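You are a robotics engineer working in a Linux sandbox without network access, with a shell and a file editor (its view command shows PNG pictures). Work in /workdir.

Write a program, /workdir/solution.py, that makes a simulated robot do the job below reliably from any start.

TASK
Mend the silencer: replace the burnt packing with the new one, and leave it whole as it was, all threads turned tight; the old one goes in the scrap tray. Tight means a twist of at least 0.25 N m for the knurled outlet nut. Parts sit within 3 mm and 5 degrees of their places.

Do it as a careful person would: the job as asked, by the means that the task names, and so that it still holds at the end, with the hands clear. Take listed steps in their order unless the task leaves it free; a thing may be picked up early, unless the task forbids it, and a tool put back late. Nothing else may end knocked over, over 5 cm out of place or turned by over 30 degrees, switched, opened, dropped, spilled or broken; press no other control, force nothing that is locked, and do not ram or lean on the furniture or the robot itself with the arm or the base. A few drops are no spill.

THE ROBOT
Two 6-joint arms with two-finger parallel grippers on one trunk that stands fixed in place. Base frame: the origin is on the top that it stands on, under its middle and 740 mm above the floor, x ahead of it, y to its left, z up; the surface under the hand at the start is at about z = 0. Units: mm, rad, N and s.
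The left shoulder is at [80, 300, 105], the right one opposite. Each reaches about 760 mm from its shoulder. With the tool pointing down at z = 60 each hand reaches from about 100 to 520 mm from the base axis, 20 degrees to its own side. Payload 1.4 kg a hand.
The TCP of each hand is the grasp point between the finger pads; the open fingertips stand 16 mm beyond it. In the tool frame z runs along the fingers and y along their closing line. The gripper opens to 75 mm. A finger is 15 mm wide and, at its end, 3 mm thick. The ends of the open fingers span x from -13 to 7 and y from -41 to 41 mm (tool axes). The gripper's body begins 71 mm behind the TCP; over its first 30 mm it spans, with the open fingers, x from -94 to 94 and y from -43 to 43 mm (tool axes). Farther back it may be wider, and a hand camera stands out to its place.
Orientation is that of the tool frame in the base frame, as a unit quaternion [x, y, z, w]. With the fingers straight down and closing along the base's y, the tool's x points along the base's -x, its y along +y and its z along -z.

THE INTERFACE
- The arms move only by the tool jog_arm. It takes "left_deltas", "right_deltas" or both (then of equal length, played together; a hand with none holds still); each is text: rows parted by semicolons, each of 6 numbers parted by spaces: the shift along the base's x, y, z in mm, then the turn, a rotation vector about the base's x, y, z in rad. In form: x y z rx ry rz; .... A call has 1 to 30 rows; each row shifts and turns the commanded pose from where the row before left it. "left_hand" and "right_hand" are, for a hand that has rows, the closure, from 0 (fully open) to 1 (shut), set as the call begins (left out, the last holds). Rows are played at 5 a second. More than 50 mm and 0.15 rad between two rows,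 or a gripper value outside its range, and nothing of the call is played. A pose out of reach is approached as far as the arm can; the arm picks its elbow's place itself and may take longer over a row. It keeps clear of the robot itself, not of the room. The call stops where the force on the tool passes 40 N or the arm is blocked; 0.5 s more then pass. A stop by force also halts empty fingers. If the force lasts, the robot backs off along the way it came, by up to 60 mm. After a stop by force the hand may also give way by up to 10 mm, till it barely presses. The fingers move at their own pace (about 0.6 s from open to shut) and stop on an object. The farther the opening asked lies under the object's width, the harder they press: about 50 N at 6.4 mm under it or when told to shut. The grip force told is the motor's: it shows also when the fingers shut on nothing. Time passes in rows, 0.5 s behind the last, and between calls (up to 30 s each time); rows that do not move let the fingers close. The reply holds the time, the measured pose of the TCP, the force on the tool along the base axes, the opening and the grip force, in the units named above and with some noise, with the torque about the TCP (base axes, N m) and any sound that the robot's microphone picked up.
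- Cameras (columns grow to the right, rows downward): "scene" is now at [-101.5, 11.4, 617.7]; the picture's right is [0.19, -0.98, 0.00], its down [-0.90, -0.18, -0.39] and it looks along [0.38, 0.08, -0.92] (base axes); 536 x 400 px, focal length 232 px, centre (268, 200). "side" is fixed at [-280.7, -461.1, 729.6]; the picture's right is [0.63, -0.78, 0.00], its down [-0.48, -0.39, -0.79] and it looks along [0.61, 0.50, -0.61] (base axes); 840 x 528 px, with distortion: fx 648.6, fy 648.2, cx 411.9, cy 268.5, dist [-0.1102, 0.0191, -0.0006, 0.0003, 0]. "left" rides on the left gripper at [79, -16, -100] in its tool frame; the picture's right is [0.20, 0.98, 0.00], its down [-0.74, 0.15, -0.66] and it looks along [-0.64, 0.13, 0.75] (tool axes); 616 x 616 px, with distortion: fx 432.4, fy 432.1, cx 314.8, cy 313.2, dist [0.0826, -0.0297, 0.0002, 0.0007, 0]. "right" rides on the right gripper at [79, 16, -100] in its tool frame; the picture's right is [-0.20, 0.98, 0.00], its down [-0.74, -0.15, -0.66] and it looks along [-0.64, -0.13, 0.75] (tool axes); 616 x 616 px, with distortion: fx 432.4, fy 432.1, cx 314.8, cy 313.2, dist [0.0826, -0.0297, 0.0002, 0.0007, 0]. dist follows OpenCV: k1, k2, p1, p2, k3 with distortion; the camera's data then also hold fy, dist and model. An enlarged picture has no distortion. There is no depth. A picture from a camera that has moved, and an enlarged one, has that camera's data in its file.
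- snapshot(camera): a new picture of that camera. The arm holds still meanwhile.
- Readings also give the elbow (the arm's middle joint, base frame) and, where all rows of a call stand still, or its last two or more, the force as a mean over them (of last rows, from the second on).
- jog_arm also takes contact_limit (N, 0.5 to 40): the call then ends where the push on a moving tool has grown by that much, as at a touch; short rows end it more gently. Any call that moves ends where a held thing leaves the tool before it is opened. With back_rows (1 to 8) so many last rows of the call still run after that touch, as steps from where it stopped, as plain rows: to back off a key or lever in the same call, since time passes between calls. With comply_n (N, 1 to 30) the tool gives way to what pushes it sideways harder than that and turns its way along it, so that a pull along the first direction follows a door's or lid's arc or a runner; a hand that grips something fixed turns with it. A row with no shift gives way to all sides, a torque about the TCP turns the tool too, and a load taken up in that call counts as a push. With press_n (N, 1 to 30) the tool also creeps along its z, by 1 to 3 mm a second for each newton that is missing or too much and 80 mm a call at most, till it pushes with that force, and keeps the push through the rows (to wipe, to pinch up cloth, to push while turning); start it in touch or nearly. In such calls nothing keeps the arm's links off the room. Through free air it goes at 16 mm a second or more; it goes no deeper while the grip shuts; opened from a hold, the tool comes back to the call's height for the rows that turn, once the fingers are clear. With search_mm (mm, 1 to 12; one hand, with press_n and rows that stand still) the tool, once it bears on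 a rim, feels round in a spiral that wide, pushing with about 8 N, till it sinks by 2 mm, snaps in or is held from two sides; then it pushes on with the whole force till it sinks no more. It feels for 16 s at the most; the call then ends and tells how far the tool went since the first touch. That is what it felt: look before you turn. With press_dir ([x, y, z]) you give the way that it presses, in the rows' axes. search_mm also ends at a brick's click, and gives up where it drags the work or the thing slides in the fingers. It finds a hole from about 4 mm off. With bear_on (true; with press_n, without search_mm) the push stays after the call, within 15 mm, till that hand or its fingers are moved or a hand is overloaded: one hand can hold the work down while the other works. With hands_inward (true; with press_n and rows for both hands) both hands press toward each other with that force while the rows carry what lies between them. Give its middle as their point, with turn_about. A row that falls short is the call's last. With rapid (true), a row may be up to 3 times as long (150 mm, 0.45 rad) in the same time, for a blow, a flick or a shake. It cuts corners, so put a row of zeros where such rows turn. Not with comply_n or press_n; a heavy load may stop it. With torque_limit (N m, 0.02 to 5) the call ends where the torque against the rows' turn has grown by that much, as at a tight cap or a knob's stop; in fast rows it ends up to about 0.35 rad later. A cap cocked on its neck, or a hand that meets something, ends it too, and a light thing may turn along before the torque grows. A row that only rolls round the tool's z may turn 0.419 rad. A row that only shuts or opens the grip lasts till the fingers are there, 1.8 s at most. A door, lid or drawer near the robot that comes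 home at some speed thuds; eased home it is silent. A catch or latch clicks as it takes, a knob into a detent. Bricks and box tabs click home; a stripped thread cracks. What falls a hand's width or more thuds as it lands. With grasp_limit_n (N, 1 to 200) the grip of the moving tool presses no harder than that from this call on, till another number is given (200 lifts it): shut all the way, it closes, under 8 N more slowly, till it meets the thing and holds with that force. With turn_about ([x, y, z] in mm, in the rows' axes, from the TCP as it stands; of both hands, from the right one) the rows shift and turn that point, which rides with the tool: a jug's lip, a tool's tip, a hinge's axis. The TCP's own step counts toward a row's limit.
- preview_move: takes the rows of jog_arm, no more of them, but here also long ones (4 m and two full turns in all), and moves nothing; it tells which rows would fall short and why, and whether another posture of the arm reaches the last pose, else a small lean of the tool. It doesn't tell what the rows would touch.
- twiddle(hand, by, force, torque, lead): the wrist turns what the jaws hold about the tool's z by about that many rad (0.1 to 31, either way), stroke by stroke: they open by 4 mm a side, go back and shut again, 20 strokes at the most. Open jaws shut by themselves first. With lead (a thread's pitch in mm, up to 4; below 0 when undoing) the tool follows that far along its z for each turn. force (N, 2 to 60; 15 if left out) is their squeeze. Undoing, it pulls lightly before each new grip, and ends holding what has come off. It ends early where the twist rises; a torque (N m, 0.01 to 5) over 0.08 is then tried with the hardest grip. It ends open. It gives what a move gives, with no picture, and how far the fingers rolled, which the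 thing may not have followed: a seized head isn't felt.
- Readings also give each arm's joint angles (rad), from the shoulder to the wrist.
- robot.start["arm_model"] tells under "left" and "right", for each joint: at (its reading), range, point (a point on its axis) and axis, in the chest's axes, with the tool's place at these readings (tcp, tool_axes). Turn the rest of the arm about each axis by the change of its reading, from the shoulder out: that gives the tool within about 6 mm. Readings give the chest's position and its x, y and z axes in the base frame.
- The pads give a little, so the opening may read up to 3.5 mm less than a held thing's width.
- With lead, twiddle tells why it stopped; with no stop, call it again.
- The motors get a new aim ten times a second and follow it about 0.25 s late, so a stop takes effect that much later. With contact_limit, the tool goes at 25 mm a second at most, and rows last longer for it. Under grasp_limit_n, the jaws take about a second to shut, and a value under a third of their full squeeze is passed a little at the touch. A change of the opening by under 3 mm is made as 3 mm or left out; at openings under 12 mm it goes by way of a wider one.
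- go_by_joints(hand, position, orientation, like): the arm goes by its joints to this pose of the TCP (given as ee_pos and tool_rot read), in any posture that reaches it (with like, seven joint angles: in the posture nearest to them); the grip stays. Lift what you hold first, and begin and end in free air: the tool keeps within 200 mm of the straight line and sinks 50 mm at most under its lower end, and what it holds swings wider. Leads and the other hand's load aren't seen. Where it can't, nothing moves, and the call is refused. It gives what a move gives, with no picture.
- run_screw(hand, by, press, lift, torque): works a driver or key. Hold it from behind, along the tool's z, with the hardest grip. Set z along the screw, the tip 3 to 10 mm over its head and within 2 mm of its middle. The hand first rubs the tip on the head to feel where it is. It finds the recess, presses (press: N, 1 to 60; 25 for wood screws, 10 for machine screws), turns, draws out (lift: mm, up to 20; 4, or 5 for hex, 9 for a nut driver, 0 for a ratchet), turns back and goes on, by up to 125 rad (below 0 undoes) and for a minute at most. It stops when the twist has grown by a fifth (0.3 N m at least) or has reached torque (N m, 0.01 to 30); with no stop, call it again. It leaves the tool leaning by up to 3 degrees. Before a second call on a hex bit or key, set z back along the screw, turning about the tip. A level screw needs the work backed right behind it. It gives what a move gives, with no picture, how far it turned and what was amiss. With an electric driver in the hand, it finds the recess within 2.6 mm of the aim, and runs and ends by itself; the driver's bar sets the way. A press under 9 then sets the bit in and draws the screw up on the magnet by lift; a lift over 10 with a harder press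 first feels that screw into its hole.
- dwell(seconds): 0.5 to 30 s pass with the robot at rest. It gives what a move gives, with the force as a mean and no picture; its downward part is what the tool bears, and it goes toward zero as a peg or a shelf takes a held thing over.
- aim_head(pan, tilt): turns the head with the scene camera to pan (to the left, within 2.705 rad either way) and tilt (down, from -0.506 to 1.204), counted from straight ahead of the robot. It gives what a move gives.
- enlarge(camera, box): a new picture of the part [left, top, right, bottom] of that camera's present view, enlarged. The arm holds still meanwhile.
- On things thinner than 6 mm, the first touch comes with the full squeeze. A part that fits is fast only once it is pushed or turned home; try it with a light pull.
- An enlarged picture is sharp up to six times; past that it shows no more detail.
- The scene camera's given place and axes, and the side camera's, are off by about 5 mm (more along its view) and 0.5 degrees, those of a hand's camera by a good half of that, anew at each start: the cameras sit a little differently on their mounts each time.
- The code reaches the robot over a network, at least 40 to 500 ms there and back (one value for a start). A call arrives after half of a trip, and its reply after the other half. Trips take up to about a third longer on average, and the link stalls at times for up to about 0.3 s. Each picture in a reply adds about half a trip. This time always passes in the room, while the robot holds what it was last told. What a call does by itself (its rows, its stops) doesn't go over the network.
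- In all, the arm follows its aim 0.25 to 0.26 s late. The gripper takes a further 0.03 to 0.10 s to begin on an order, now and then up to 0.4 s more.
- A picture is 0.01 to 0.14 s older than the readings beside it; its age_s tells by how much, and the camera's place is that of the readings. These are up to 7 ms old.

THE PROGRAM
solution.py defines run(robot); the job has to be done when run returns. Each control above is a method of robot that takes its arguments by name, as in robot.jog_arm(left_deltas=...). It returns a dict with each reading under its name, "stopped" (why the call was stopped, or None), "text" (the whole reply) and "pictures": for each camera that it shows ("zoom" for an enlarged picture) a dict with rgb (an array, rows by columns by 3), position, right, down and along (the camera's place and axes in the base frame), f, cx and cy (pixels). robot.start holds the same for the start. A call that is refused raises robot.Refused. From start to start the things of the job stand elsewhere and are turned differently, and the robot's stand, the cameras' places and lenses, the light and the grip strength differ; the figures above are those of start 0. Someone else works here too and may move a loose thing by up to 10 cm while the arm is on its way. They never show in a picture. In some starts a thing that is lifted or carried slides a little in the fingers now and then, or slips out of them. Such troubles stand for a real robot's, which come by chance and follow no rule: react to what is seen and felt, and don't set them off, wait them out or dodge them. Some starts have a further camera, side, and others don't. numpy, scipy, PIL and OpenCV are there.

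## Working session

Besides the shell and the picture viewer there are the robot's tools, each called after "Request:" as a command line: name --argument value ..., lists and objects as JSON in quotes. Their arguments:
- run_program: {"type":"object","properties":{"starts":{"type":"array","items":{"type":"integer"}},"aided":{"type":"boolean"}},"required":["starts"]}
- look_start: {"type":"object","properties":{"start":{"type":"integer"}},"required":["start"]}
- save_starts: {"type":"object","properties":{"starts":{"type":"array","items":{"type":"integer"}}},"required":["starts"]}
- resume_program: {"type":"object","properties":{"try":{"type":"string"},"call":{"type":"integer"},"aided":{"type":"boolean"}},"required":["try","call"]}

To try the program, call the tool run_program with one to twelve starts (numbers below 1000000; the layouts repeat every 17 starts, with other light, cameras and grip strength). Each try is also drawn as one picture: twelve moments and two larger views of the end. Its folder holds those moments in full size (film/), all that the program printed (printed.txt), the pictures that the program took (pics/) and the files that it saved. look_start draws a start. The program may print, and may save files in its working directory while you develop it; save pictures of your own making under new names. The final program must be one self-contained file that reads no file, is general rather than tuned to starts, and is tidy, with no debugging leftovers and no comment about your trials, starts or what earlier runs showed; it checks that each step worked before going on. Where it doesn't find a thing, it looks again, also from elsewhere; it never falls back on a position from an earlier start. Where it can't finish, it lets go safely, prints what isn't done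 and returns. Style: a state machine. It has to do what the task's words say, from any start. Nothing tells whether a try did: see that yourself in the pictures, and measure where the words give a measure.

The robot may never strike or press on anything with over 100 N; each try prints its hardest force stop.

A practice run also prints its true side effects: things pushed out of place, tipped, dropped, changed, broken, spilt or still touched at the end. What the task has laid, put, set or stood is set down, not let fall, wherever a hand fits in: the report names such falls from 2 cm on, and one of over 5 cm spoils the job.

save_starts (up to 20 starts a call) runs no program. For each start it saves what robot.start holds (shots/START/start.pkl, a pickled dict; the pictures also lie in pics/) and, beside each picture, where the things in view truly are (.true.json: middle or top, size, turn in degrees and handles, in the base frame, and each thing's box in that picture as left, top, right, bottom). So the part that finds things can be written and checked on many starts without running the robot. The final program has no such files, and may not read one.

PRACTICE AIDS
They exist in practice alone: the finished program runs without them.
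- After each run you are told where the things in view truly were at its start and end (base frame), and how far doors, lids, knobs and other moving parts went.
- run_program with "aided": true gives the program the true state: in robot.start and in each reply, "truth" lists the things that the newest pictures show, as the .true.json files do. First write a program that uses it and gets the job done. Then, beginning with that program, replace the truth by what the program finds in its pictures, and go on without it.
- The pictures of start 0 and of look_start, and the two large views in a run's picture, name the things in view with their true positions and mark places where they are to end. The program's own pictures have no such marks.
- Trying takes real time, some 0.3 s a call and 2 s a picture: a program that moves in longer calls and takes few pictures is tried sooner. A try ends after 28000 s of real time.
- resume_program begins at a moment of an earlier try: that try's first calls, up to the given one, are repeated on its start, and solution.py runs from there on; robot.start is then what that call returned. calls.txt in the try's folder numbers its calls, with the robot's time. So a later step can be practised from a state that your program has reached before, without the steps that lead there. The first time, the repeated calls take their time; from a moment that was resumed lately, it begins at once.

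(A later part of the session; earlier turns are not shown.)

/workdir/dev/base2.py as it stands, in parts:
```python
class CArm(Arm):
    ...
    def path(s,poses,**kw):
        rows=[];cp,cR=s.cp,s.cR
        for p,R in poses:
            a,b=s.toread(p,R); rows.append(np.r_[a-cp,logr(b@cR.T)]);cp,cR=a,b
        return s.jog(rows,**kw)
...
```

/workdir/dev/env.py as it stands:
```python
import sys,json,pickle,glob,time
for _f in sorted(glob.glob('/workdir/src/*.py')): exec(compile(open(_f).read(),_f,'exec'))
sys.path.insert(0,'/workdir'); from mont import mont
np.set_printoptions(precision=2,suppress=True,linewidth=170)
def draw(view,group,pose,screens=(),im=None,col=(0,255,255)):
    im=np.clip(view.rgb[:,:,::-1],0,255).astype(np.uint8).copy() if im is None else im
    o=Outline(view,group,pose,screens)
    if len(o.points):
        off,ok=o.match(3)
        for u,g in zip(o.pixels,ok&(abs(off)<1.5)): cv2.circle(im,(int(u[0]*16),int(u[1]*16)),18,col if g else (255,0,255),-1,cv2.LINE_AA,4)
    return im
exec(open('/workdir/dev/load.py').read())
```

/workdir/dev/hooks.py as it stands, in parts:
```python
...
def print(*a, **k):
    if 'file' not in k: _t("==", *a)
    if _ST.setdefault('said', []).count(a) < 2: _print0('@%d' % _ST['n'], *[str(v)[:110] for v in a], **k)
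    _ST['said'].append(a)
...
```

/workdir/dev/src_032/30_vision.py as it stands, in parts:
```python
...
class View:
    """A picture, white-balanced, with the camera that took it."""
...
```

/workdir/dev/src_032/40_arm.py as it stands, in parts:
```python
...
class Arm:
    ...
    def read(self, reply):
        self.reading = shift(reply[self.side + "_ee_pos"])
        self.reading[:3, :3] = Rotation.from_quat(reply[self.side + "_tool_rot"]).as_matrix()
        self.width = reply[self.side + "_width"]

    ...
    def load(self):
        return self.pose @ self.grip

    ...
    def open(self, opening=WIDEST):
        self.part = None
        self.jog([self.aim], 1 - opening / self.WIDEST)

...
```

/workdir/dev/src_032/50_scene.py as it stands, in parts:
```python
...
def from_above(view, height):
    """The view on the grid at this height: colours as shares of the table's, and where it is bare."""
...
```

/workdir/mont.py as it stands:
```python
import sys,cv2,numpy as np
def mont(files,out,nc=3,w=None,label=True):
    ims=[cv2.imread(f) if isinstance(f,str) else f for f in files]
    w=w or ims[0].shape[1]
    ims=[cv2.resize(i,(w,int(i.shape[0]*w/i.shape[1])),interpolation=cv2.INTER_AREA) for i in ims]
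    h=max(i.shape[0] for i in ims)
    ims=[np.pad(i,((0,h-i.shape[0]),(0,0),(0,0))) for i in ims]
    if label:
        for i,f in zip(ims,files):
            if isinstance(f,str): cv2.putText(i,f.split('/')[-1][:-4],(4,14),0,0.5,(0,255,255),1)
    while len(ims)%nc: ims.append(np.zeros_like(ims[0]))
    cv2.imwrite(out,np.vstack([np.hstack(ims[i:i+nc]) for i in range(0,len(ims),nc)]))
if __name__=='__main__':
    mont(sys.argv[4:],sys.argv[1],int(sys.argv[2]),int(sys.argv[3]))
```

Request:
run_program --starts '[112,113,114,115,116,117,118,119,120,121,122,123]'

```text
start 112: the program ran to its end; ended at 791 s after 430 calls; force stops 0; side effects: none; picture: runs/035_start112/film.png
truly, at the start (base frame, mm): new packing middle [215.0, 27.0, 25.0], turned -2.0 degrees; silencer can middle [290.0, 0.0, 59.0], turned -90.0 degrees; silencer end cap middle [290.0, 0.0, 106.0], turned -90.0 degrees; knurled outlet nut middle [290.0, 0.0, 124.0], turned -90.0 degrees; scrap tray top [300.0, 260.0, 4.0], turned -90.0 degrees; scrap tray middle [300.0, 260.0, 18.0], turned -90.0 degrees; leaflet middle [592.0, 109.0, 133.0], turned -78.0 degrees; anti-seize tin middle [710.0, -580.0, 35.0], turned -67.0 degrees; spray can middle [710.0, 600.0, 105.0], turned -114.0 degrees
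truly, at the end (base frame, mm): new packing middle [290.0, 1.0, 59.0], turned 153.0 degrees; silencer can middle [290.0, 1.0, 59.0], turned -92.0 degrees; silencer end cap middle [290.0, 0.0, 106.0], turned -90.0 degrees; knurled outlet nut middle [290.0, 0.0, 125.0], turned -142.0 degrees; burnt packing middle [305.0, 259.0, 39.0], turned -26.0 degrees; scrap tray top [300.0, 260.0, 4.0], turned -90.0 degrees; scrap tray middle [300.0, 260.0, 18.0], turned -90.0 degrees
The silencer is mended.

start 113: the program ran to its end; ended at 77 s after 106 calls; force stops 0; side effects: none; picture: runs/035_start113/film.png
truly, at the start (base frame, mm): new packing middle [31.0, -109.0, 25.0], turned 69.0 degrees; silencer can middle [240.0, 0.0, 59.0], turned -90.0 degrees; silencer end cap middle [240.0, 0.0, 106.0], turned -90.0 degrees; knurled outlet nut middle [240.0, 0.0, 124.0], turned -90.0 degrees; scrap tray top [250.0, 260.0, 4.0], turned -90.0 degrees; leaflet middle [571.0, 217.0, 133.0], turned -99.0 degrees; scrap tray middle [250.0, 260.0, 18.0], turned -90.0 degrees; anti-seize tin middle [660.0, -580.0, 35.0], turned -67.0 degrees; spray can middle [660.0, 600.0, 105.0], turned -114.0 degrees
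truly, at the end (base frame, mm): new packing middle [31.0, -109.0, 25.0], turned 69.0 degrees; silencer can middle [240.0, 0.0, 59.0], turned -90.0 degrees; silencer end cap middle [240.0, 0.0, 106.0], turned -90.0 degrees; knurled outlet nut middle [240.0, 0.0, 124.0], turned -90.0 degrees; scrap tray top [250.0, 260.0, 4.0], turned -90.0 degrees; scrap tray middle [250.0, 260.0, 18.0], turned -90.0 degrees
Setback: a hand's camera does not see the fixture.
Setback: a hand's camera does not see the fixture.
Setback: a hand's camera does not see the fixture.
Setback: a hand's camera does not see the fixture.
Setback: a hand's camera does not see the fixture.
Setback: a hand's camera does not see the fixture.
Setback: a hand's camera does not see the fixture.
Setback: a hand's camera does not see the fixture.
Setback: a hand's camera does not see the fixture.
Setback: a hand's camera does not see the fixture.
Setback: a hand's camera does not see the fixture.
Setback: a hand's camera does not see the fixture.
Setback: a hand's camera does not see the fixture.
Setback: a hand's camera does not see the fixture.
Setback: a hand's camera does not see the fixture.
Setback: a hand's camera does not see the fixture.
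Setback: a hand's camera does not see the fixture.
Setback: a hand's camera does not see the fixture.
Setback: a hand's camera does not see the fixture.
Setback: a hand's camera does not see the fixture.
Setback: a hand's camera does not see the fixture.
Not done: the new packing is not in its place; the burnt packing is not in the scrap tray; the nut has not been tightened.

start 114: the program ran to its end; ended at 771 s after 433 calls; force stops 0; side effects: none; picture: runs/035_start114/film.png
truly, at the start (base frame, mm): new packing middle [379.0, -182.0, 25.0], turned -124.0 degrees; silencer can middle [290.0, -50.0, 59.0], turned -90.0 degrees; silencer end cap middle [290.0, -50.0, 106.0], turned -90.0 degrees; knurled outlet nut middle [290.0, -50.0, 124.0], turned -90.0 degrees; scrap tray top [300.0, 210.0, 4.0], turned -90.0 degrees; scrap tray middle [300.0, 210.0, 18.0], turned -90.0 degrees; leaflet middle [593.0, 139.0, 133.0], turned -80.0 degrees; spray can middle [710.0, 550.0, 105.0], turned -114.0 degrees
truly, at the end (base frame, mm): new packing middle [290.0, -50.0, 59.0], turned -67.0 degrees; silencer can middle [291.0, -49.0, 59.0], turned -90.0 degrees; silencer end cap middle [290.0, -50.0, 106.0], turned -91.0 degrees; knurled outlet nut middle [290.0, -50.0, 124.0], turned -39.0 degrees; burnt packing middle [308.0, 205.0, 39.0], turned -21.0 degrees; scrap tray top [300.0, 210.0, 4.0], turned -90.0 degrees; scrap tray middle [300.0, 210.0, 18.0], turned -90.0 degrees
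The silencer is mended.

start 115: the program ran to its end; ended at 760 s after 411 calls; force stops 0; side effects: none; picture: runs/035_start115/film.png
truly, at the start (base frame, mm): new packing middle [330.0, -246.0, 25.0], turned -87.0 degrees; silencer can middle [290.0, -100.0, 59.0], turned -90.0 degrees; silencer end cap middle [290.0, -100.0, 106.0], turned -90.0 degrees; knurled outlet nut middle [290.0, -100.0, 124.0], turned -90.0 degrees; scrap tray top [300.0, 160.0, 4.0], turned -90.0 degrees; scrap tray middle [300.0, 160.0, 18.0], turned -90.0 degrees; leaflet middle [644.0, 176.0, 133.0], turned -83.0 degrees; spray can middle [710.0, 500.0, 105.0], turned -114.0 degrees
truly, at the end (base frame, mm): new packing middle [290.0, -101.0, 59.0], turned -81.0 degrees; silencer can middle [291.0, -100.0, 59.0], turned -89.0 degrees; silencer end cap middle [290.0, -100.0, 106.0], turned -90.0 degrees; knurled outlet nut middle [290.0, -100.0, 124.0], turned -76.0 degrees; burnt packing middle [304.0, 158.0, 39.0], turned -50.0 degrees; scrap tray top [300.0, 160.0, 4.0], turned -90.0 degrees; scrap tray middle [300.0, 160.0, 18.0], turned -90.0 degrees
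The silencer is mended.

start 116: the program ran to its end; ended at 733 s after 405 calls; force stops 0; side effects: none; picture: runs/035_start116/film.png
truly, at the start (base frame, mm): new packing middle [116.0, -115.0, 25.0], turned -109.0 degrees; silencer can middle [240.0, 0.0, 59.0], turned -90.0 degrees; silencer end cap middle [240.0, 0.0, 106.0], turned -90.0 degrees; knurled outlet nut middle [240.0, 0.0, 124.0], turned -90.0 degrees; scrap tray top [250.0, 260.0, 4.0], turned -90.0 degrees; leaflet middle [521.0, 292.0, 133.0], turned -75.0 degrees; scrap tray middle [250.0, 260.0, 18.0], turned -90.0 degrees; anti-seize tin middle [660.0, -580.0, 35.0], turned -67.0 degrees; spray can middle [660.0, 600.0, 105.0], turned -114.0 degrees
truly, at the end (base frame, mm): new packing middle [241.0, 1.0, 59.0], turned -119.0 degrees; silencer can middle [241.0, 1.0, 59.0], turned -89.0 degrees; silencer end cap middle [240.0, 0.0, 106.0], turned -88.0 degrees; knurled outlet nut middle [240.0, 0.0, 124.0], turned -98.0 degrees; burnt packing middle [259.0, 258.0, 39.0], turned -8.0 degrees; scrap tray top [250.0, 260.0, 4.0], turned -90.0 degrees; scrap tray middle [250.0, 260.0, 18.0], turned -90.0 degrees; leaflet middle [521.0, 292.0, 133.0], turned -75.0 degrees
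The silencer is mended.

start 117: the program ran to its end; ended at 907 s after 440 calls; force stops 0; side effects: none; picture: runs/035_start117/film.png
truly, at the start (base frame, mm): new packing middle [410.0, -169.0, 25.0], turned -64.0 degrees; silencer can middle [290.0, -50.0, 59.0], turned -90.0 degrees; silencer end cap middle [290.0, -50.0, 106.0], turned -90.0 degrees; knurled outlet nut middle [290.0, -50.0, 124.0], turned -90.0 degrees; scrap tray top [300.0, 210.0, 4.0], turned -90.0 degrees; leaflet middle [549.0, 301.0, 133.0], turned -88.0 degrees; scrap tray middle [300.0, 210.0, 18.0], turned -90.0 degrees; spray can middle [710.0, 550.0, 105.0], turned -114.0 degrees
truly, at the end (base frame, mm): new packing middle [290.0, -51.0, 59.0], turned -69.0 degrees; silencer can middle [290.0, -50.0, 59.0], turned -100.0 degrees; silencer end cap middle [290.0, -50.0, 106.0], turned -100.0 degrees; knurled outlet nut middle [290.0, -50.0, 124.0], turned -56.0 degrees; burnt packing middle [305.0, 208.0, 39.0], turned -29.0 degrees; scrap tray top [300.0, 210.0, 4.0], turned -90.0 degrees; scrap tray middle [300.0, 210.0, 18.0], turned -90.0 degrees; leaflet middle [549.0, 301.0, 133.0], turned -88.0 degrees
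The silencer is mended.

start 118: the program ran to its end; ended at 728 s after 386 calls; force stops 0; side effects: none; picture: runs/035_start118/film.png
truly, at the start (base frame, mm): new packing middle [303.0, -245.0, 25.0], turned -111.0 degrees; silencer can middle [240.0, -100.0, 59.0], turned -90.0 degrees; silencer end cap middle [240.0, -100.0, 106.0], turned -90.0 degrees; knurled outlet nut middle [240.0, -100.0, 124.0], turned -90.0 degrees; scrap tray top [250.0, 160.0, 4.0], turned -90.0 degrees; leaflet middle [555.0, 177.0, 133.0], turned -92.0 degrees; scrap tray middle [250.0, 160.0, 18.0], turned -90.0 degrees; spray can middle [660.0, 500.0, 105.0], turned -114.0 degrees
truly, at the end (base frame, mm): new packing middle [240.0, -99.0, 59.0], turned -78.0 degrees; silencer can middle [240.0, -99.0, 59.0], turned -89.0 degrees; silencer end cap middle [240.0, -100.0, 106.0], turned -90.0 degrees; knurled outlet nut middle [240.0, -100.0, 124.0], turned 21.0 degrees; burnt packing middle [254.0, 163.0, 39.0], turned -68.0 degrees; scrap tray top [250.0, 160.0, 4.0], turned -90.0 degrees; scrap tray middle [250.0, 160.0, 18.0], turned -90.0 degrees
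The silencer is mended.

start 119: the program ran to its end; ended at 849 s after 415 calls; force stops 0; side effects: none; picture: runs/035_start119/film.png
truly, at the start (base frame, mm): new packing middle [254.0, -203.0, 25.0], turned -119.0 degrees; silencer can middle [240.0, 0.0, 59.0], turned -90.0 degrees; silencer end cap middle [240.0, 0.0, 106.0], turned -90.0 degrees; knurled outlet nut middle [240.0, 0.0, 124.0], turned -90.0 degrees; scrap tray top [250.0, 260.0, 4.0], turned -90.0 degrees; leaflet middle [506.0, 165.0, 133.0], turned -99.0 degrees; scrap tray middle [250.0, 260.0, 18.0], turned -90.0 degrees; anti-seize tin middle [660.0, -580.0, 35.0], turned -67.0 degrees; spray can middle [660.0, 600.0, 105.0], turned -114.0 degrees
truly, at the end (base frame, mm): new packing middle [239.0, 1.0, 59.0], turned -133.0 degrees; silencer can middle [240.0, 1.0, 59.0], turned -86.0 degrees; silencer end cap middle [240.0, 1.0, 106.0], turned -85.0 degrees; knurled outlet nut middle [240.0, 0.0, 125.0], turned -66.0 degrees; burnt packing middle [254.0, 256.0, 39.0], turned -15.0 degrees; scrap tray top [250.0, 260.0, 4.0], turned -90.0 degrees; scrap tray middle [250.0, 260.0, 18.0], turned -90.0 degrees
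The silencer is mended.

start 120: the program ran to its end; ended at 860 s after 414 calls; force stops 0; side effects: none; picture: runs/035_start120/film.png
truly, at the start (base frame, mm): new packing middle [155.0, -100.0, 25.0], turned 71.0 degrees; silencer can middle [290.0, -150.0, 59.0], turned -90.0 degrees; silencer end cap middle [290.0, -150.0, 106.0], turned -90.0 degrees; knurled outlet nut middle [290.0, -150.0, 124.0], turned -90.0 degrees; scrap tray top [300.0, 110.0, 4.0], turned -90.0 degrees; leaflet middle [551.0, 157.0, 133.0], turned -94.0 degrees; scrap tray middle [300.0, 110.0, 18.0], turned -90.0 degrees; spray can middle [710.0, 450.0, 105.0], turned -114.0 degrees
truly, at the end (base frame, mm): new packing middle [290.0, -150.0, 59.0], turned -170.0 degrees; silencer can middle [291.0, -150.0, 59.0], turned -90.0 degrees; silencer end cap middle [291.0, -150.0, 106.0], turned -90.0 degrees; knurled outlet nut middle [290.0, -150.0, 124.0], turned -116.0 degrees; burnt packing middle [303.0, 111.0, 39.0], turned -58.0 degrees; scrap tray top [300.0, 110.0, 4.0], turned -90.0 degrees; scrap tray middle [300.0, 110.0, 18.0], turned -90.0 degrees
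The silencer is mended.

start 121: the program ran to its end; ended at 788 s after 418 calls; force stops 0; side effects: none; picture: runs/035_start121/film.png
truly, at the start (base frame, mm): new packing middle [258.0, -215.0, 25.0], turned -13.0 degrees; silencer can middle [290.0, -50.0, 59.0], turned -90.0 degrees; silencer end cap middle [290.0, -50.0, 106.0], turned -90.0 degrees; knurled outlet nut middle [290.0, -50.0, 124.0], turned -90.0 degrees; scrap tray top [300.0, 210.0, 4.0], turned -90.0 degrees; scrap tray middle [300.0, 210.0, 18.0], turned -90.0 degrees; leaflet middle [612.0, 174.0, 133.0], turned -107.0 degrees; spray can middle [710.0, 550.0, 105.0], turned -114.0 degrees
truly, at the end (base frame, mm): new packing middle [289.0, -50.0, 59.0], turned -123.0 degrees; silencer can middle [290.0, -49.0, 59.0], turned -92.0 degrees; silencer end cap middle [290.0, -50.0, 106.0], turned -92.0 degrees; knurled outlet nut middle [290.0, -50.0, 124.0], turned -101.0 degrees; burnt packing middle [310.0, 205.0, 39.0], turned -34.0 degrees; scrap tray top [300.0, 210.0, 4.0], turned -90.0 degrees; scrap tray middle [300.0, 210.0, 18.0], turned -90.0 degrees
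The silencer is mended.

start 122: the program ran to its end; ended at 855 s after 411 calls; force stops 0; side effects: none; picture: runs/035_start122/film.png
truly, at the start (base frame, mm): new packing middle [275.0, -351.0, 25.0], turned 140.0 degrees; silencer can middle [240.0, -100.0, 59.0], turned -90.0 degrees; silencer end cap middle [240.0, -100.0, 106.0], turned -90.0 degrees; knurled outlet nut middle [240.0, -100.0, 124.0], turned -90.0 degrees; scrap tray top [250.0, 160.0, 4.0], turned -90.0 degrees; scrap tray middle [250.0, 160.0, 18.0], turned -90.0 degrees; leaflet middle [490.0, 77.0, 133.0], turned -98.0 degrees; spray can middle [660.0, 500.0, 105.0], turned -114.0 degrees
truly, at the end (base frame, mm): 
The silencer is mended.

start 123: the program ran to its end; ended at 767 s after 416 calls; force stops 0; side effects: none; picture: runs/035_start123/film.png
truly, at the start (base frame, mm): new packing middle [98.0, -140.0, 25.0], turned -20.0 degrees; silencer can middle [290.0, -100.0, 59.0], turned -90.0 degrees; silencer end cap middle [290.0, -100.0, 106.0], turned -90.0 degrees; knurled outlet nut middle [290.0, -100.0, 124.0], turned -90.0 degrees; scrap tray top [300.0, 160.0, 4.0], turned -90.0 degrees; scrap tray middle [300.0, 160.0, 18.0], turned -90.0 degrees; leaflet middle [565.0, 17.0, 133.0], turned -72.0 degrees; spray can middle [710.0, 500.0, 105.0], turned -114.0 degrees
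truly, at the end (base frame, mm): 
The silencer is mended.
```

```bash
cd /workdir; head -40 runs/035_start113/calls.txt | tr '\n' ';'; echo; ls runs/035_start113/pics/*.png | sed 's/.*\///' | tr '\n' ' '; cat dev/load.py; cat dev/fitlib.py | head -40
```

```text
1 1.5 s aim_head;2 4.7 s jog_arm;3 7.9 s jog_arm;4 8.0 s snapshot;5 8.5 s enlarge;6 10.7 s enlarge;7 11.4 s enlarge;8 11.9 s enlarge;9 13.2 s enlarge;10 14.3 s enlarge;11 15.5 s enlarge;12 18.1 s jog_arm;13 18.2 s snapshot;14 18.8 s enlarge;15 19.4 s enlarge;16 19.8 s snapshot;17 25.2 s jog_arm;18 25.3 s snapshot;19 25.8 s enlarge;20 26.3 s enlarge;21 26.8 s enlarge;22 27.5 s enlarge;23 28.1 s enlarge;24 28.8 s enlarge;25 33.7 s jog_arm;26 33.8 s snapshot;27 34.4 s snapshot;28 34.5 s enlarge;29 35.3 s enlarge;30 36.0 s enlarge;31 36.5 s snapshot;32 36.6 s enlarge;33 37.5 s enlarge;34 38.2 s enlarge;35 38.7 s snapshot;36 38.8 s enlarge;37 39.5 s enlarge;38 40.3 s enlarge;39 40.8 s snapshot;40 40.9 s enlarge;
000_left.png 000_right.png 000_scene.png 000_side.png 005_scene.png 006_zoom.png 007_zoom.png 008_zoom.png 009_zoom.png 010_zoom.png 012_zoom.png 013_zoom.png 015_scene.png 016_zoom.png 017_zoom.png 018_left.png 021_scene.png 022_zoom.png 023_zoom.png 024_zoom.png 025_zoom.png 026_zoom.png 027_zoom.png 030_scene.png 031_scene.png 032_zoom.png 033_zoom.png 034_zoom.png 035_scene.png 036_zoom.png 037_zoom.png 038_zoom.png 039_scene.png 040_zoom.png 041_zoom.png 042_zoom.png 043_scene.png 044_zoom.png 045_zoom.png 046_zoom.png 047_scene.png 048_zoom.png 049_zoom.png 050_zoom.png 051_scene.png 052_zoom.png 053_zoom.png 054_zoom.png 055_scene.png 056_zoom.png 057_zoom.png 058_zoom.png 059_scene.png 060_zoom.png 061_zoom.png 062_zoom.png 063_scene.png 064_zoom.png 065_zoom.png 066_zoom.png 067_scene.png 068_zoom.png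 069_zoom.png 070_zoom.png 071_scene.png 072_zoom.png 073_zoom.png 074_zoom.png 075_scene.png 076_zoom.png 077_zoom.png 078_zoom.png 079_scene.png 080_zoom.png 081_zoom.png 082_zoom.png 083_scene.png 084_zoom.png 085_zoom.png 086_zoom.png 087_scene.png 088_zoom.png 089_zoom.png 090_zoom.png 091_scene.png 092_zoom.png 093_zoom.png 094_zoom.png 095_scene.png 096_zoom.png 097_zoom.png 098_zoom.png 099_scene.png 100_zoom.png 101_zoom.png 102_zoom.png 103_scene.png 104_zoom.png 105_zoom.png 106_zoom.png 107_scene.png 108_zoom.png 109_zoom.png 110_zoom.png 
def _load(path, robot):
    import pickle
    class U(pickle.Unpickler):
        def persistent_load(self, i): return robot if i == 'robot' else globals()[i[2:]]
    return U(open(path, 'rb')).load()
exec(open('/workdir/dev/env.py').read())
import os
from PIL import Image
class FR:
    def aim_head(s,**k): pass
def job(run,n): return _load('/workdir/runs/%s/job_%s.pkl'%(run,'%03d'%n if isinstance(n,int) else n),FR())
_C={}
def fits(run):
    F=_load('/workdir/runs/%s/fits.pkl'%run,FR())
    idx=[(json.load(open(p)),p[:-5]+'.png') for p in sorted(glob.glob('/workdir/runs/%s/pics/*.json'%run)) if 'true' not in p]
    _C[run]=idx
    return F
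def view_of(run,rec):
    cam=rec[1]
    def d(j): 
        try: return np.abs(np.array(j['position'])-cam['position']).sum()+100*np.abs(np.array(j['along'])-cam['along']).sum()+abs(j['f']-cam['f'])+abs(j['cx']-cam['cx'])+abs(j['cy']-cam['cy'])
        except KeyError: return 1e9
    c=sorted((d(j)+1e-4*abs(int(os.path.basename(p).split('_')[0])-rec[0]*1.08),p) for j,p in _C[run])
    v=View(dict(cam,rgb=np.array(Image.open(c[0][1]).convert('RGB')))); v.pose=rec[4]; v.path=c[0][1]
    return v
def truth_of(rec,key):
    t=rec[10]
    if not t: return None
    t=t['things'] if isinstance(t,dict) else t
    return next((o for o in t if key in o['name'] and 'centre' in o),None)
Lathe.bore=0.0
```

View /workdir/runs/035_start113/film.png

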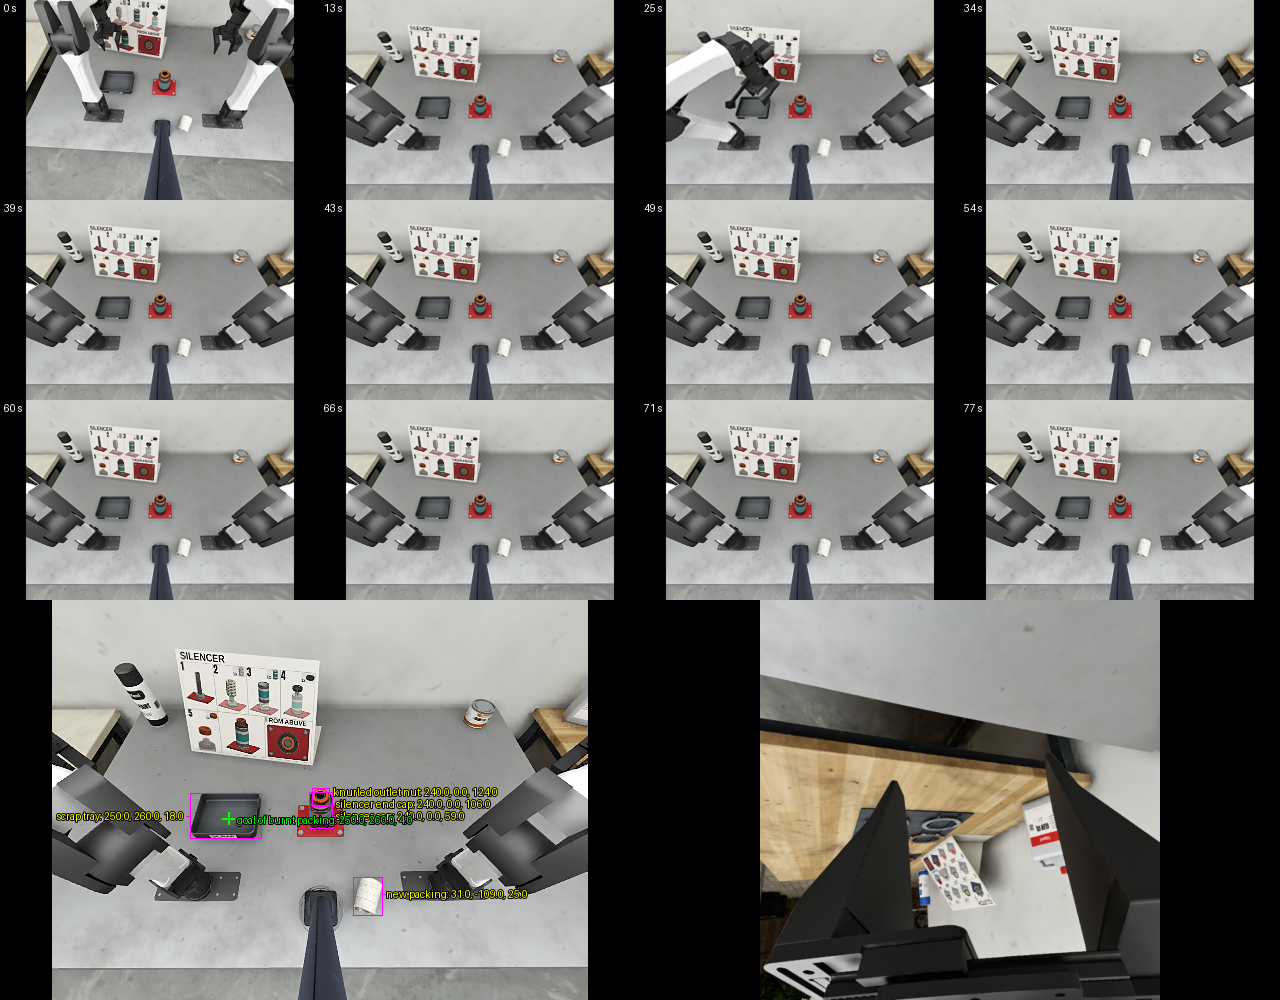

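Request:
save_starts --starts '[113]'

```text
shots/113: start.pkl, pics/000_scene.true.json, pics/000_right.true.json, pics/000_left.true.json, pics/000_side.true.json
```

```bash
cd /workdir && cat dev/env.py; P=runs/035_start113/pics; python3 mont.py view/a.png 6 250 $P/00[5-9]_*.png $P/01[0-8]_*.png $P/02[1-7]_*.png $P/03[0-4]_*.png && echo ok; cat $P/008_zoom.json
```

```text
import sys,json,pickle,glob,time
for _f in sorted(glob.glob('/workdir/src/*.py')): exec(compile(open(_f).read(),_f,'exec'))
sys.path.insert(0,'/workdir'); from mont import mont
np.set_printoptions(precision=2,suppress=True,linewidth=170)
def draw(view,group,pose,screens=(),im=None,col=(0,255,255)):
    im=np.clip(view.rgb[:,:,::-1],0,255).astype(np.uint8).copy() if im is None else im
    o=Outline(view,group,pose,screens)
    if len(o.points):
        off,ok=o.match(3)
        for u,g in zip(o.pixels,ok&(abs(off)<1.5)): cv2.circle(im,(int(u[0]*16),int(u[1]*16)),18,col if g else (255,0,255),-1,cv2.LINE_AA,4)
    return im
exec(open('/workdir/dev/load.py').read())
ok
{"position": [-88.4, 0.1, 628.8], "right": [0.0007, -1.0, 0.0], "down": [-0.8413, -0.0005, -0.5406], "along": [0.5406, 0.0004, -0.8413], "f": 685.4, "cx": -50.6, "cy": -151.7, "age_s": 0.04}
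```

View /workdir/view/a.png

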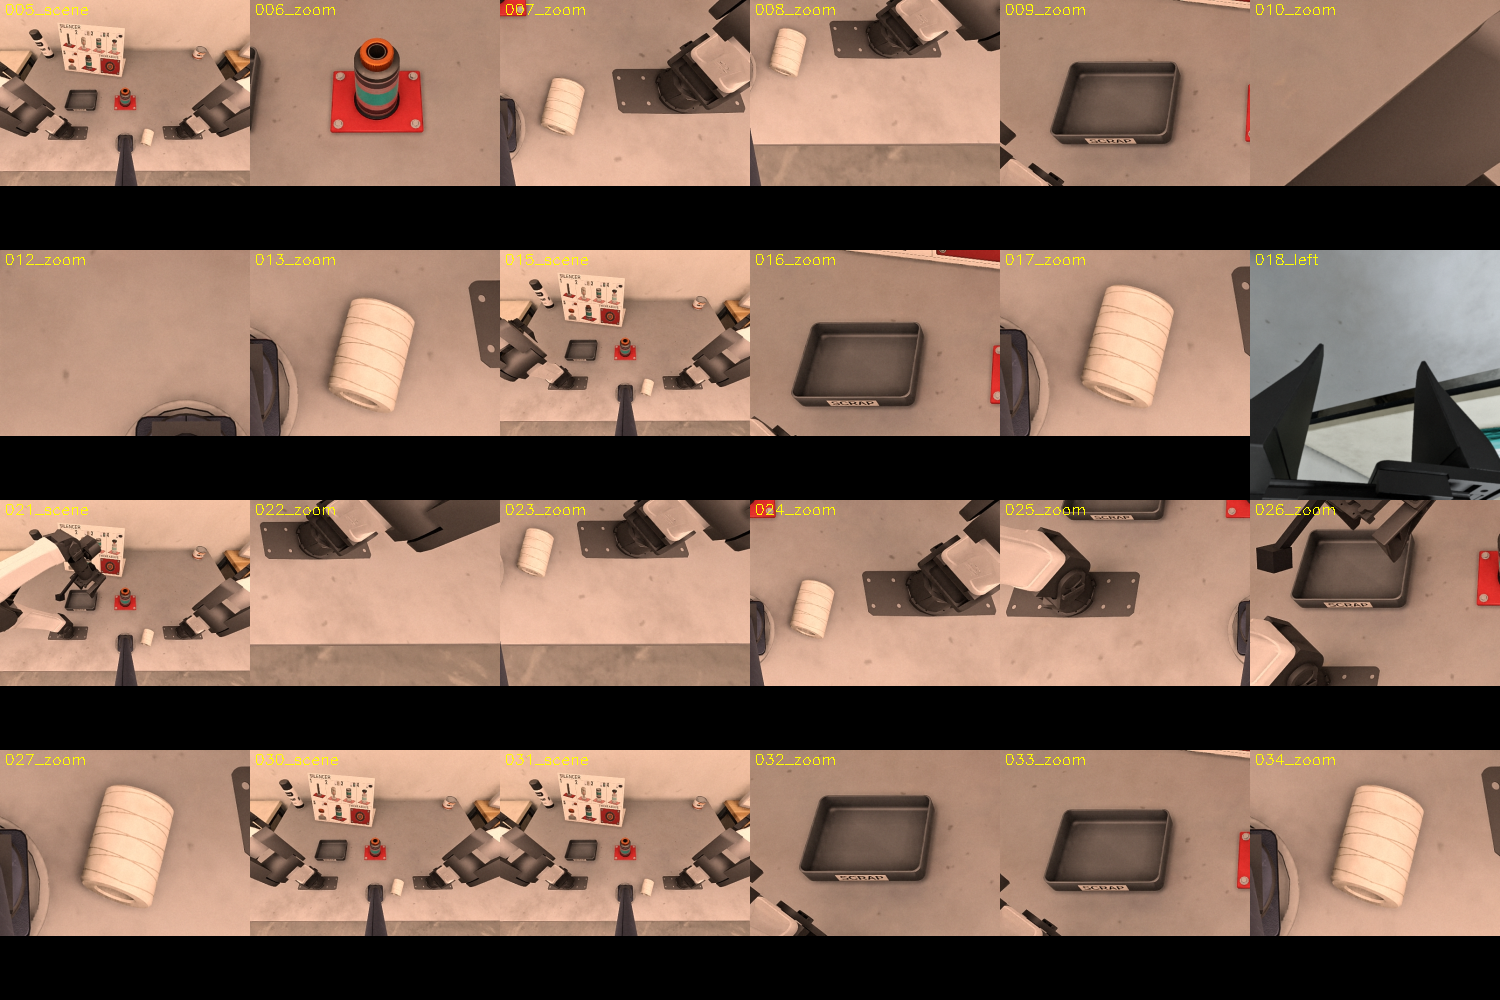

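```bash
cd /workdir && cat > dev/cast.py <<'EOF'
exec(open('/workdir/dev/env.py').read())
from PIL import Image
import os,re
def old(rgb):
    p=rgb[::4,::4].reshape(-1,3); g=p[(np.ptp(p,axis=1)<0.25*p.max(1))&(p.min(1)>50)]
    return (np.median(g/g.mean(1,keepdims=True),axis=0) if len(g)>50 else np.ones(3)), len(g)/len(p)
def med(rgb):
    p=rgb[::4,::4].reshape(-1,3); g=p[p.mean(1)>60]
    return np.median(g/g.mean(1,keepdims=True),axis=0)
if __name__=='__main__':
    seen={}
    for d in sorted(glob.glob('/workdir/runs/*_start*'))+sorted(glob.glob('/workdir/shots/*')):
        s=int(re.findall(r'(\d+)$',d)[0])
        if os.path.exists(d+'/pics/000_scene.png'): seen[s]=d
    R=[]
    for s,d in seen.items():
        for c in ('scene','left','right'):
            rgb=np.array(Image.open(d+'/pics/000_%s.png'%c).convert('RGB'),np.float32)
            o,sh=old(rgb); m=med(rgb); R.append((np.ptp(m)/m.max(),s,c,m,o,sh,np.median(rgb),(rgb.max(-1)>250).mean()))
    R.sort(key=lambda r:-r[0]); print(len(seen),'starts')
    for r in R[:22]: print('%.2f'%r[0],*r[1:5],'grey %.2f med %d sat %.2f'%r[5:])
    print(np.percentile([r[0] for r in R],[10,50,75,90,97]))
    print('bright',[(r[1],r[2],int(r[6]),round(float(r[7]),2)) for r in sorted(R,key=lambda r:-r[6])[:6]])
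    print('dark',[(r[1],r[2],int(r[6])) for r in sorted([r for r in R if r[2]=='scene'],key=lambda r:r[6])[:6]])
    for f in ('005_scene','006_zoom','009_zoom','013_zoom','030_scene'):
        rgb=np.array(Image.open('/workdir/runs/035_start113/pics/%s.png'%f).convert('RGB'),np.float32); print(f,old(rgb),med(rgb))
    f='/workdir/runs/035_start113/pics/030_scene'
    v=View(dict(json.load(open(f+'.json')),rgb=np.array(Image.open(f+'.png').convert('RGB'))))
    print('bare share',from_above(v,0)[1].mean())
    f='/workdir/runs/035_start116/pics/005_scene'
    v=View(dict(json.load(open(f+'.json')),rgb=np.array(Image.open(f+'.png').convert('RGB'))))
    print('bare share 116',from_above(v,0)[1].mean())
EOF
python3 dev/cast.py
```

```text
88 starts
0.33 113 scene [1.22 0.96 0.82] [1.13 0.99 0.88] grey 0.05 med 146 sat 0.06
0.18 21 left [1.11 0.98 0.91] [1.11 0.98 0.91] grey 0.71 med 125 sat 0.00
0.17 47 left [1.1 1.  0.9] [1.1  1.   0.91] grey 0.70 med 148 sat 0.00
0.16 75 left [0.91 1.   1.09] [0.91 1.   1.09] grey 0.87 med 166 sat 0.01
0.16 109 left [1.08 1.01 0.91] [1.08 1.01 0.91] grey 0.70 med 133 sat 0.00
0.16 7 right [1.08 1.01 0.91] [1.08 1.01 0.91] grey 0.72 med 137 sat 0.00
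0.14 58 right [0.92 1.02 1.07] [0.92 1.02 1.07] grey 0.79 med 145 sat 0.00
0.14 12 right [1.08 1.   0.93] [1.08 1.   0.93] grey 0.77 med 149 sat 0.00
0.13 46 left [1.07 1.   0.93] [1.07 1.   0.93] grey 0.71 med 129 sat 0.00
0.13 45 scene [1.06 1.02 0.92] [1.06 1.02 0.92] grey 0.87 med 148 sat 0.01
0.13 49 right [0.92 1.02 1.06] [0.92 1.02 1.06] grey 0.75 med 159 sat 0.00
0.13 27 scene [1.08 0.99 0.94] [1.08 0.99 0.94] grey 0.90 med 164 sat 0.07
0.12 110 scene [0.93 1.01 1.06] [0.93 1.01 1.06] grey 0.90 med 165 sat 0.00
0.12 47 right [1.06 1.   0.93] [1.07 1.   0.93] grey 0.80 med 153 sat 0.00
0.12 51 right [1.06 1.   0.93] [1.06 1.   0.93] grey 0.76 med 140 sat 0.00
0.12 5 right [1.06 1.01 0.93] [1.06 1.01 0.93] grey 0.74 med 147 sat 0.00
0.12 118 right [1.06 1.01 0.93] [1.06 1.01 0.93] grey 0.71 med 125 sat 0.00
0.12 117 scene [1.05 1.02 0.93] [1.05 1.02 0.93] grey 0.88 med 152 sat 0.01
0.12 117 left [1.06 1.01 0.93] [1.06 1.01 0.93] grey 0.63 med 115 sat 0.00
0.12 48 left [1.06 1.01 0.93] [1.06 1.01 0.93] grey 0.61 med 128 sat 0.00
0.11 67 scene [1.05 1.02 0.93] [1.05 1.02 0.93] grey 0.82 med 138 sat 0.00
0.11 67 left [1.05 1.02 0.93] [1.05 1.02 0.93] grey 0.70 med 128 sat 0.00
[0.02 0.05 0.07 0.11 0.13]
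bright [(72, 'scene', 204, 0.29), (120, 'left', 203, 0.11), (51, 'scene', 193, 0.04), (116, 'right', 187, 0.0), (53, 'scene', 185, 0.02), (19, 'scene', 184, 0.1)]
dark [(5, 'scene', 130), (61, 'scene', 137), (67, 'scene', 138), (104, 'scene', 138), (4, 'scene', 139), (69, 'scene', 139)]
005_scene (array([1.13, 0.95, 0.91], dtype=float32), 0.019477611940298508) [1.22 0.96 0.82]
006_zoom (array([1., 1., 1.]), 0.001044776119402985) [1.22 0.96 0.82]
009_zoom (array([1., 1., 1.]), 0.0006716417910447761) [1.22 0.96 0.82]
013_zoom (array([1.13, 0.93, 0.94], dtype=float32), 0.030746268656716418) [1.21 0.96 0.82]
030_scene (array([1.13, 0.95, 0.91], dtype=float32), 0.019552238805970148) [1.22 0.96 0.82]
bare share 0.0
bare share 116 0.5917675419937863
```

Request:
save_starts --starts '[200,201,202,203,204,205,206,207,208,209,210,211,212,213,214,215,216,217,218,219]'

```text
shots/200: start.pkl, pics/000_scene.true.json, pics/000_right.true.json, pics/000_left.true.json, pics/000_side.true.json
shots/201: start.pkl, pics/000_scene.true.json, pics/000_right.true.json, pics/000_left.true.json, pics/000_side.true.json
shots/202: start.pkl, pics/000_scene.true.json, pics/000_right.true.json, pics/000_left.true.json, pics/000_side.true.json
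shots/203: start.pkl, pics/000_scene.true.json, pics/000_right.true.json, pics/000_left.true.json, pics/000_side.true.json
shots/204: start.pkl, pics/000_scene.true.json, pics/000_right.true.json, pics/000_left.true.json, pics/000_side.true.json
shots/205: start.pkl, pics/000_scene.true.json, pics/000_right.true.json, pics/000_left.true.json, pics/000_side.true.json
shots/206: start.pkl, pics/000_scene.true.json, pics/000_right.true.json, pics/000_left.true.json, pics/000_side.true.json
shots/207: start.pkl, pics/000_scene.true.json, pics/000_right.true.json, pics/000_left.true.json, pics/000_side.true.json
shots/208: start.pkl, pics/000_scene.true.json, pics/000_right.true.json, pics/000_left.true.json, pics/000_side.true.json
shots/209: start.pkl, pics/000_scene.true.json, pics/000_right.true.json, pics/000_left.true.json, pics/000_side.true.json
shots/210: start.pkl, pics/000_scene.true.json, pics/000_right.true.json, pics/000_left.true.json, pics/000_side.true.json
shots/211: start.pkl, pics/000_scene.true.json, pics/000_right.true.json, pics/000_left.true.json, pics/000_side.true.json
shots/212: start.pkl, pics/000_scene.true.json, pics/000_right.true.json, pics/000_left.true.json, pics/000_side.true.json
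shots/213: start.pkl, pics/000_scene.true.json, pics/000_right.true.json, pics/000_left.true.json, pics/000_side.true.json
shots/214: start.pkl, pics/000_scene.true.json, pics/000_right.true.json, pics/000_left.true.json, pics/000_side.true.json
shots/215: start.pkl, pics/000_scene.true.json, pics/000_right.true.json, pics/000_left.true.json, pics/000_side.true.json
shots/216: start.pkl, pics/000_scene.true.json, pics/000_right.true.json, pics/000_left.true.json, pics/000_side.true.json
shots/217: start.pkl, pics/000_scene.true.json, pics/000_right.true.json, pics/000_left.true.json, pics/000_side.true.json
shots/218: start.pkl, pics/000_scene.true.json, pics/000_right.true.json, pics/000_left.true.json, pics/000_side.true.json
shots/219: start.pkl, pics/000_scene.true.json, pics/000_right.true.json, pics/000_left.true.json, pics/000_side.true.json
```

Request:
save_starts --starts '[220,221,222,223,224,225,226,227,228,229,230,231,232,233,234,235,236,237,238,239]'

```text
shots/220: start.pkl, pics/000_scene.true.json, pics/000_right.true.json, pics/000_left.true.json, pics/000_side.true.json
shots/221: start.pkl, pics/000_scene.true.json, pics/000_right.true.json, pics/000_left.true.json, pics/000_side.true.json
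shots/222: start.pkl, pics/000_scene.true.json, pics/000_right.true.json, pics/000_left.true.json, pics/000_side.true.json
shots/223: start.pkl, pics/000_scene.true.json, pics/000_right.true.json, pics/000_left.true.json, pics/000_side.true.json
shots/224: start.pkl, pics/000_scene.true.json, pics/000_right.true.json, pics/000_left.true.json, pics/000_side.true.json
shots/225: start.pkl, pics/000_scene.true.json, pics/000_right.true.json, pics/000_left.true.json, pics/000_side.true.json
shots/226: start.pkl, pics/000_scene.true.json, pics/000_right.true.json, pics/000_left.true.json, pics/000_side.true.json
shots/227: start.pkl, pics/000_scene.true.json, pics/000_right.true.json, pics/000_left.true.json, pics/000_side.true.json
shots/228: start.pkl, pics/000_scene.true.json, pics/000_right.true.json, pics/000_left.true.json, pics/000_side.true.json
shots/229: start.pkl, pics/000_scene.true.json, pics/000_right.true.json, pics/000_left.true.json, pics/000_side.true.json
shots/230: start.pkl, pics/000_scene.true.json, pics/000_right.true.json, pics/000_left.true.json, pics/000_side.true.json
shots/231: start.pkl, pics/000_scene.true.json, pics/000_right.true.json, pics/000_left.true.json, pics/000_side.true.json
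shots/232: start.pkl, pics/000_scene.true.json, pics/000_right.true.json, pics/000_left.true.json, pics/000_side.true.json
shots/233: start.pkl, pics/000_scene.true.json, pics/000_right.true.json, pics/000_left.true.json, pics/000_side.true.json
shots/234: start.pkl, pics/000_scene.true.json, pics/000_right.true.json, pics/000_left.true.json, pics/000_side.true.json
shots/235: start.pkl, pics/000_scene.true.json, pics/000_right.true.json, pics/000_left.true.json, pics/000_side.true.json
shots/236: start.pkl, pics/000_scene.true.json, pics/000_right.true.json, pics/000_left.true.json, pics/000_side.true.json
shots/237: start.pkl, pics/000_scene.true.json, pics/000_right.true.json, pics/000_left.true.json, pics/000_side.true.json
shots/238: start.pkl, pics/000_scene.true.json, pics/000_right.true.json, pics/000_left.true.json, pics/000_side.true.json
shots/239: start.pkl, pics/000_scene.true.json, pics/000_right.true.json, pics/000_left.true.json, pics/000_side.true.json
```

Request:
save_starts --starts '[240,241,242,243,244,245,246,247,248,249,250,251,252,253,254,255,256,257,258,259]'

```text
shots/240: start.pkl, pics/000_scene.true.json, pics/000_right.true.json, pics/000_left.true.json, pics/000_side.true.json
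shots/241: start.pkl, pics/000_scene.true.json, pics/000_right.true.json, pics/000_left.true.json, pics/000_side.true.json
shots/242: start.pkl, pics/000_scene.true.json, pics/000_right.true.json, pics/000_left.true.json, pics/000_side.true.json
shots/243: start.pkl, pics/000_scene.true.json, pics/000_right.true.json, pics/000_left.true.json, pics/000_side.true.json
shots/244: start.pkl, pics/000_scene.true.json, pics/000_right.true.json, pics/000_left.true.json, pics/000_side.true.json
shots/245: start.pkl, pics/000_scene.true.json, pics/000_right.true.json, pics/000_left.true.json, pics/000_side.true.json
shots/246: start.pkl, pics/000_scene.true.json, pics/000_right.true.json, pics/000_left.true.json, pics/000_side.true.json
shots/247: start.pkl, pics/000_scene.true.json, pics/000_right.true.json, pics/000_left.true.json, pics/000_side.true.json
shots/248: start.pkl, pics/000_scene.true.json, pics/000_right.true.json, pics/000_left.true.json, pics/000_side.true.json
shots/249: start.pkl, pics/000_scene.true.json, pics/000_right.true.json, pics/000_left.true.json, pics/000_side.true.json
shots/250: start.pkl, pics/000_scene.true.json, pics/000_right.true.json, pics/000_left.true.json, pics/000_side.true.json
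shots/251: start.pkl, pics/000_scene.true.json, pics/000_right.true.json, pics/000_left.true.json, pics/000_side.true.json
shots/252: start.pkl, pics/000_scene.true.json, pics/000_right.true.json, pics/000_left.true.json, pics/000_side.true.json
shots/253: start.pkl, pics/000_scene.true.json, pics/000_right.true.json, pics/000_left.true.json, pics/000_side.true.json
shots/254: start.pkl, pics/000_scene.true.json, pics/000_right.true.json, pics/000_left.true.json, pics/000_side.true.json
shots/255: start.pkl, pics/000_scene.true.json, pics/000_right.true.json, pics/000_left.true.json, pics/000_side.true.json
shots/256: start.pkl, pics/000_scene.true.json, pics/000_right.true.json, pics/000_left.true.json, pics/000_side.true.json
shots/257: start.pkl, pics/000_scene.true.json, pics/000_right.true.json, pics/000_left.true.json, pics/000_side.true.json
shots/258: start.pkl, pics/000_scene.true.json, pics/000_right.true.json, pics/000_left.true.json, pics/000_side.true.json
shots/259: start.pkl, pics/000_scene.true.json, pics/000_right.true.json, pics/000_left.true.json, pics/000_side.true.json
```

Request:
save_starts --starts '[260,261,262,263,264,265,266,267,268,269,270,271,272,273,274,275,276,277,278,279]'

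```text
shots/260: start.pkl, pics/000_scene.true.json, pics/000_right.true.json, pics/000_left.true.json, pics/000_side.true.json
shots/261: start.pkl, pics/000_scene.true.json, pics/000_right.true.json, pics/000_left.true.json, pics/000_side.true.json
shots/262: start.pkl, pics/000_scene.true.json, pics/000_right.true.json, pics/000_left.true.json, pics/000_side.true.json
shots/263: start.pkl, pics/000_scene.true.json, pics/000_right.true.json, pics/000_left.true.json, pics/000_side.true.json
shots/264: start.pkl, pics/000_scene.true.json, pics/000_right.true.json, pics/000_left.true.json, pics/000_side.true.json
shots/265: start.pkl, pics/000_scene.true.json, pics/000_right.true.json, pics/000_left.true.json, pics/000_side.true.json
shots/266: start.pkl, pics/000_scene.true.json, pics/000_right.true.json, pics/000_left.true.json, pics/000_side.true.json
shots/267: start.pkl, pics/000_scene.true.json, pics/000_right.true.json, pics/000_left.true.json, pics/000_side.true.json
shots/268: start.pkl, pics/000_scene.true.json, pics/000_right.true.json, pics/000_left.true.json, pics/000_side.true.json
shots/269: start.pkl, pics/000_scene.true.json, pics/000_right.true.json, pics/000_left.true.json, pics/000_side.true.json
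shots/270: start.pkl, pics/000_scene.true.json, pics/000_right.true.json, pics/000_left.true.json, pics/000_side.true.json
shots/271: start.pkl, pics/000_scene.true.json, pics/000_right.true.json, pics/000_left.true.json, pics/000_side.true.json
shots/272: start.pkl, pics/000_scene.true.json, pics/000_right.true.json, pics/000_left.true.json, pics/000_side.true.json
shots/273: start.pkl, pics/000_scene.true.json, pics/000_right.true.json, pics/000_left.true.json, pics/000_side.true.json
shots/274: start.pkl, pics/000_scene.true.json, pics/000_right.true.json, pics/000_left.true.json, pics/000_side.true.json
shots/275: start.pkl, pics/000_scene.true.json, pics/000_right.true.json, pics/000_left.true.json, pics/000_side.true.json
shots/276: start.pkl, pics/000_scene.true.json, pics/000_right.true.json, pics/000_left.true.json, pics/000_side.true.json
shots/277: start.pkl, pics/000_scene.true.json, pics/000_right.true.json, pics/000_left.true.json, pics/000_side.true.json
shots/278: start.pkl, pics/000_scene.true.json, pics/000_right.true.json, pics/000_left.true.json, pics/000_side.true.json
shots/279: start.pkl, pics/000_scene.true.json, pics/000_right.true.json, pics/000_left.true.json, pics/000_side.true.json
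```

Request:
save_starts --starts '[280,281,282,283,284,285,286,287,288,289,290,291,292,293,294,295,296,297,298,299]'

```text
shots/280: start.pkl, pics/000_scene.true.json, pics/000_right.true.json, pics/000_left.true.json, pics/000_side.true.json
shots/281: start.pkl, pics/000_scene.true.json, pics/000_right.true.json, pics/000_left.true.json, pics/000_side.true.json
shots/282: start.pkl, pics/000_scene.true.json, pics/000_right.true.json, pics/000_left.true.json, pics/000_side.true.json
shots/283: start.pkl, pics/000_scene.true.json, pics/000_right.true.json, pics/000_left.true.json, pics/000_side.true.json
shots/284: start.pkl, pics/000_scene.true.json, pics/000_right.true.json, pics/000_left.true.json, pics/000_side.true.json
shots/285: start.pkl, pics/000_scene.true.json, pics/000_right.true.json, pics/000_left.true.json, pics/000_side.true.json
shots/286: start.pkl, pics/000_scene.true.json, pics/000_right.true.json, pics/000_left.true.json, pics/000_side.true.json
shots/287: start.pkl, pics/000_scene.true.json, pics/000_right.true.json, pics/000_left.true.json, pics/000_side.true.json
shots/288: start.pkl, pics/000_scene.true.json, pics/000_right.true.json, pics/000_left.true.json, pics/000_side.true.json
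shots/289: start.pkl, pics/000_scene.true.json, pics/000_right.true.json, pics/000_left.true.json, pics/000_side.true.json
shots/290: start.pkl, pics/000_scene.true.json, pics/000_right.true.json, pics/000_left.true.json, pics/000_side.true.json
shots/291: start.pkl, pics/000_scene.true.json, pics/000_right.true.json, pics/000_left.true.json, pics/000_side.true.json
shots/292: start.pkl, pics/000_scene.true.json, pics/000_right.true.json, pics/000_left.true.json, pics/000_side.true.json
shots/293: start.pkl, pics/000_scene.true.json, pics/000_right.true.json, pics/000_left.true.json, pics/000_side.true.json
shots/294: start.pkl, pics/000_scene.true.json, pics/000_right.true.json, pics/000_left.true.json, pics/000_side.true.json
shots/295: start.pkl, pics/000_scene.true.json, pics/000_right.true.json, pics/000_left.true.json, pics/000_side.true.json
shots/296: start.pkl, pics/000_scene.true.json, pics/000_right.true.json, pics/000_left.true.json, pics/000_side.true.json
shots/297: start.pkl, pics/000_scene.true.json, pics/000_right.true.json, pics/000_left.true.json, pics/000_side.true.json
shots/298: start.pkl, pics/000_scene.true.json, pics/000_right.true.json, pics/000_left.true.json, pics/000_side.true.json
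shots/299: start.pkl, pics/000_scene.true.json, pics/000_right.true.json, pics/000_left.true.json, pics/000_side.true.json
```

```bash
cd /workdir; df -h /workdir | tail -1; nproc
```

```text
/dev/vda        252G   14G   68G  17% /
2
```

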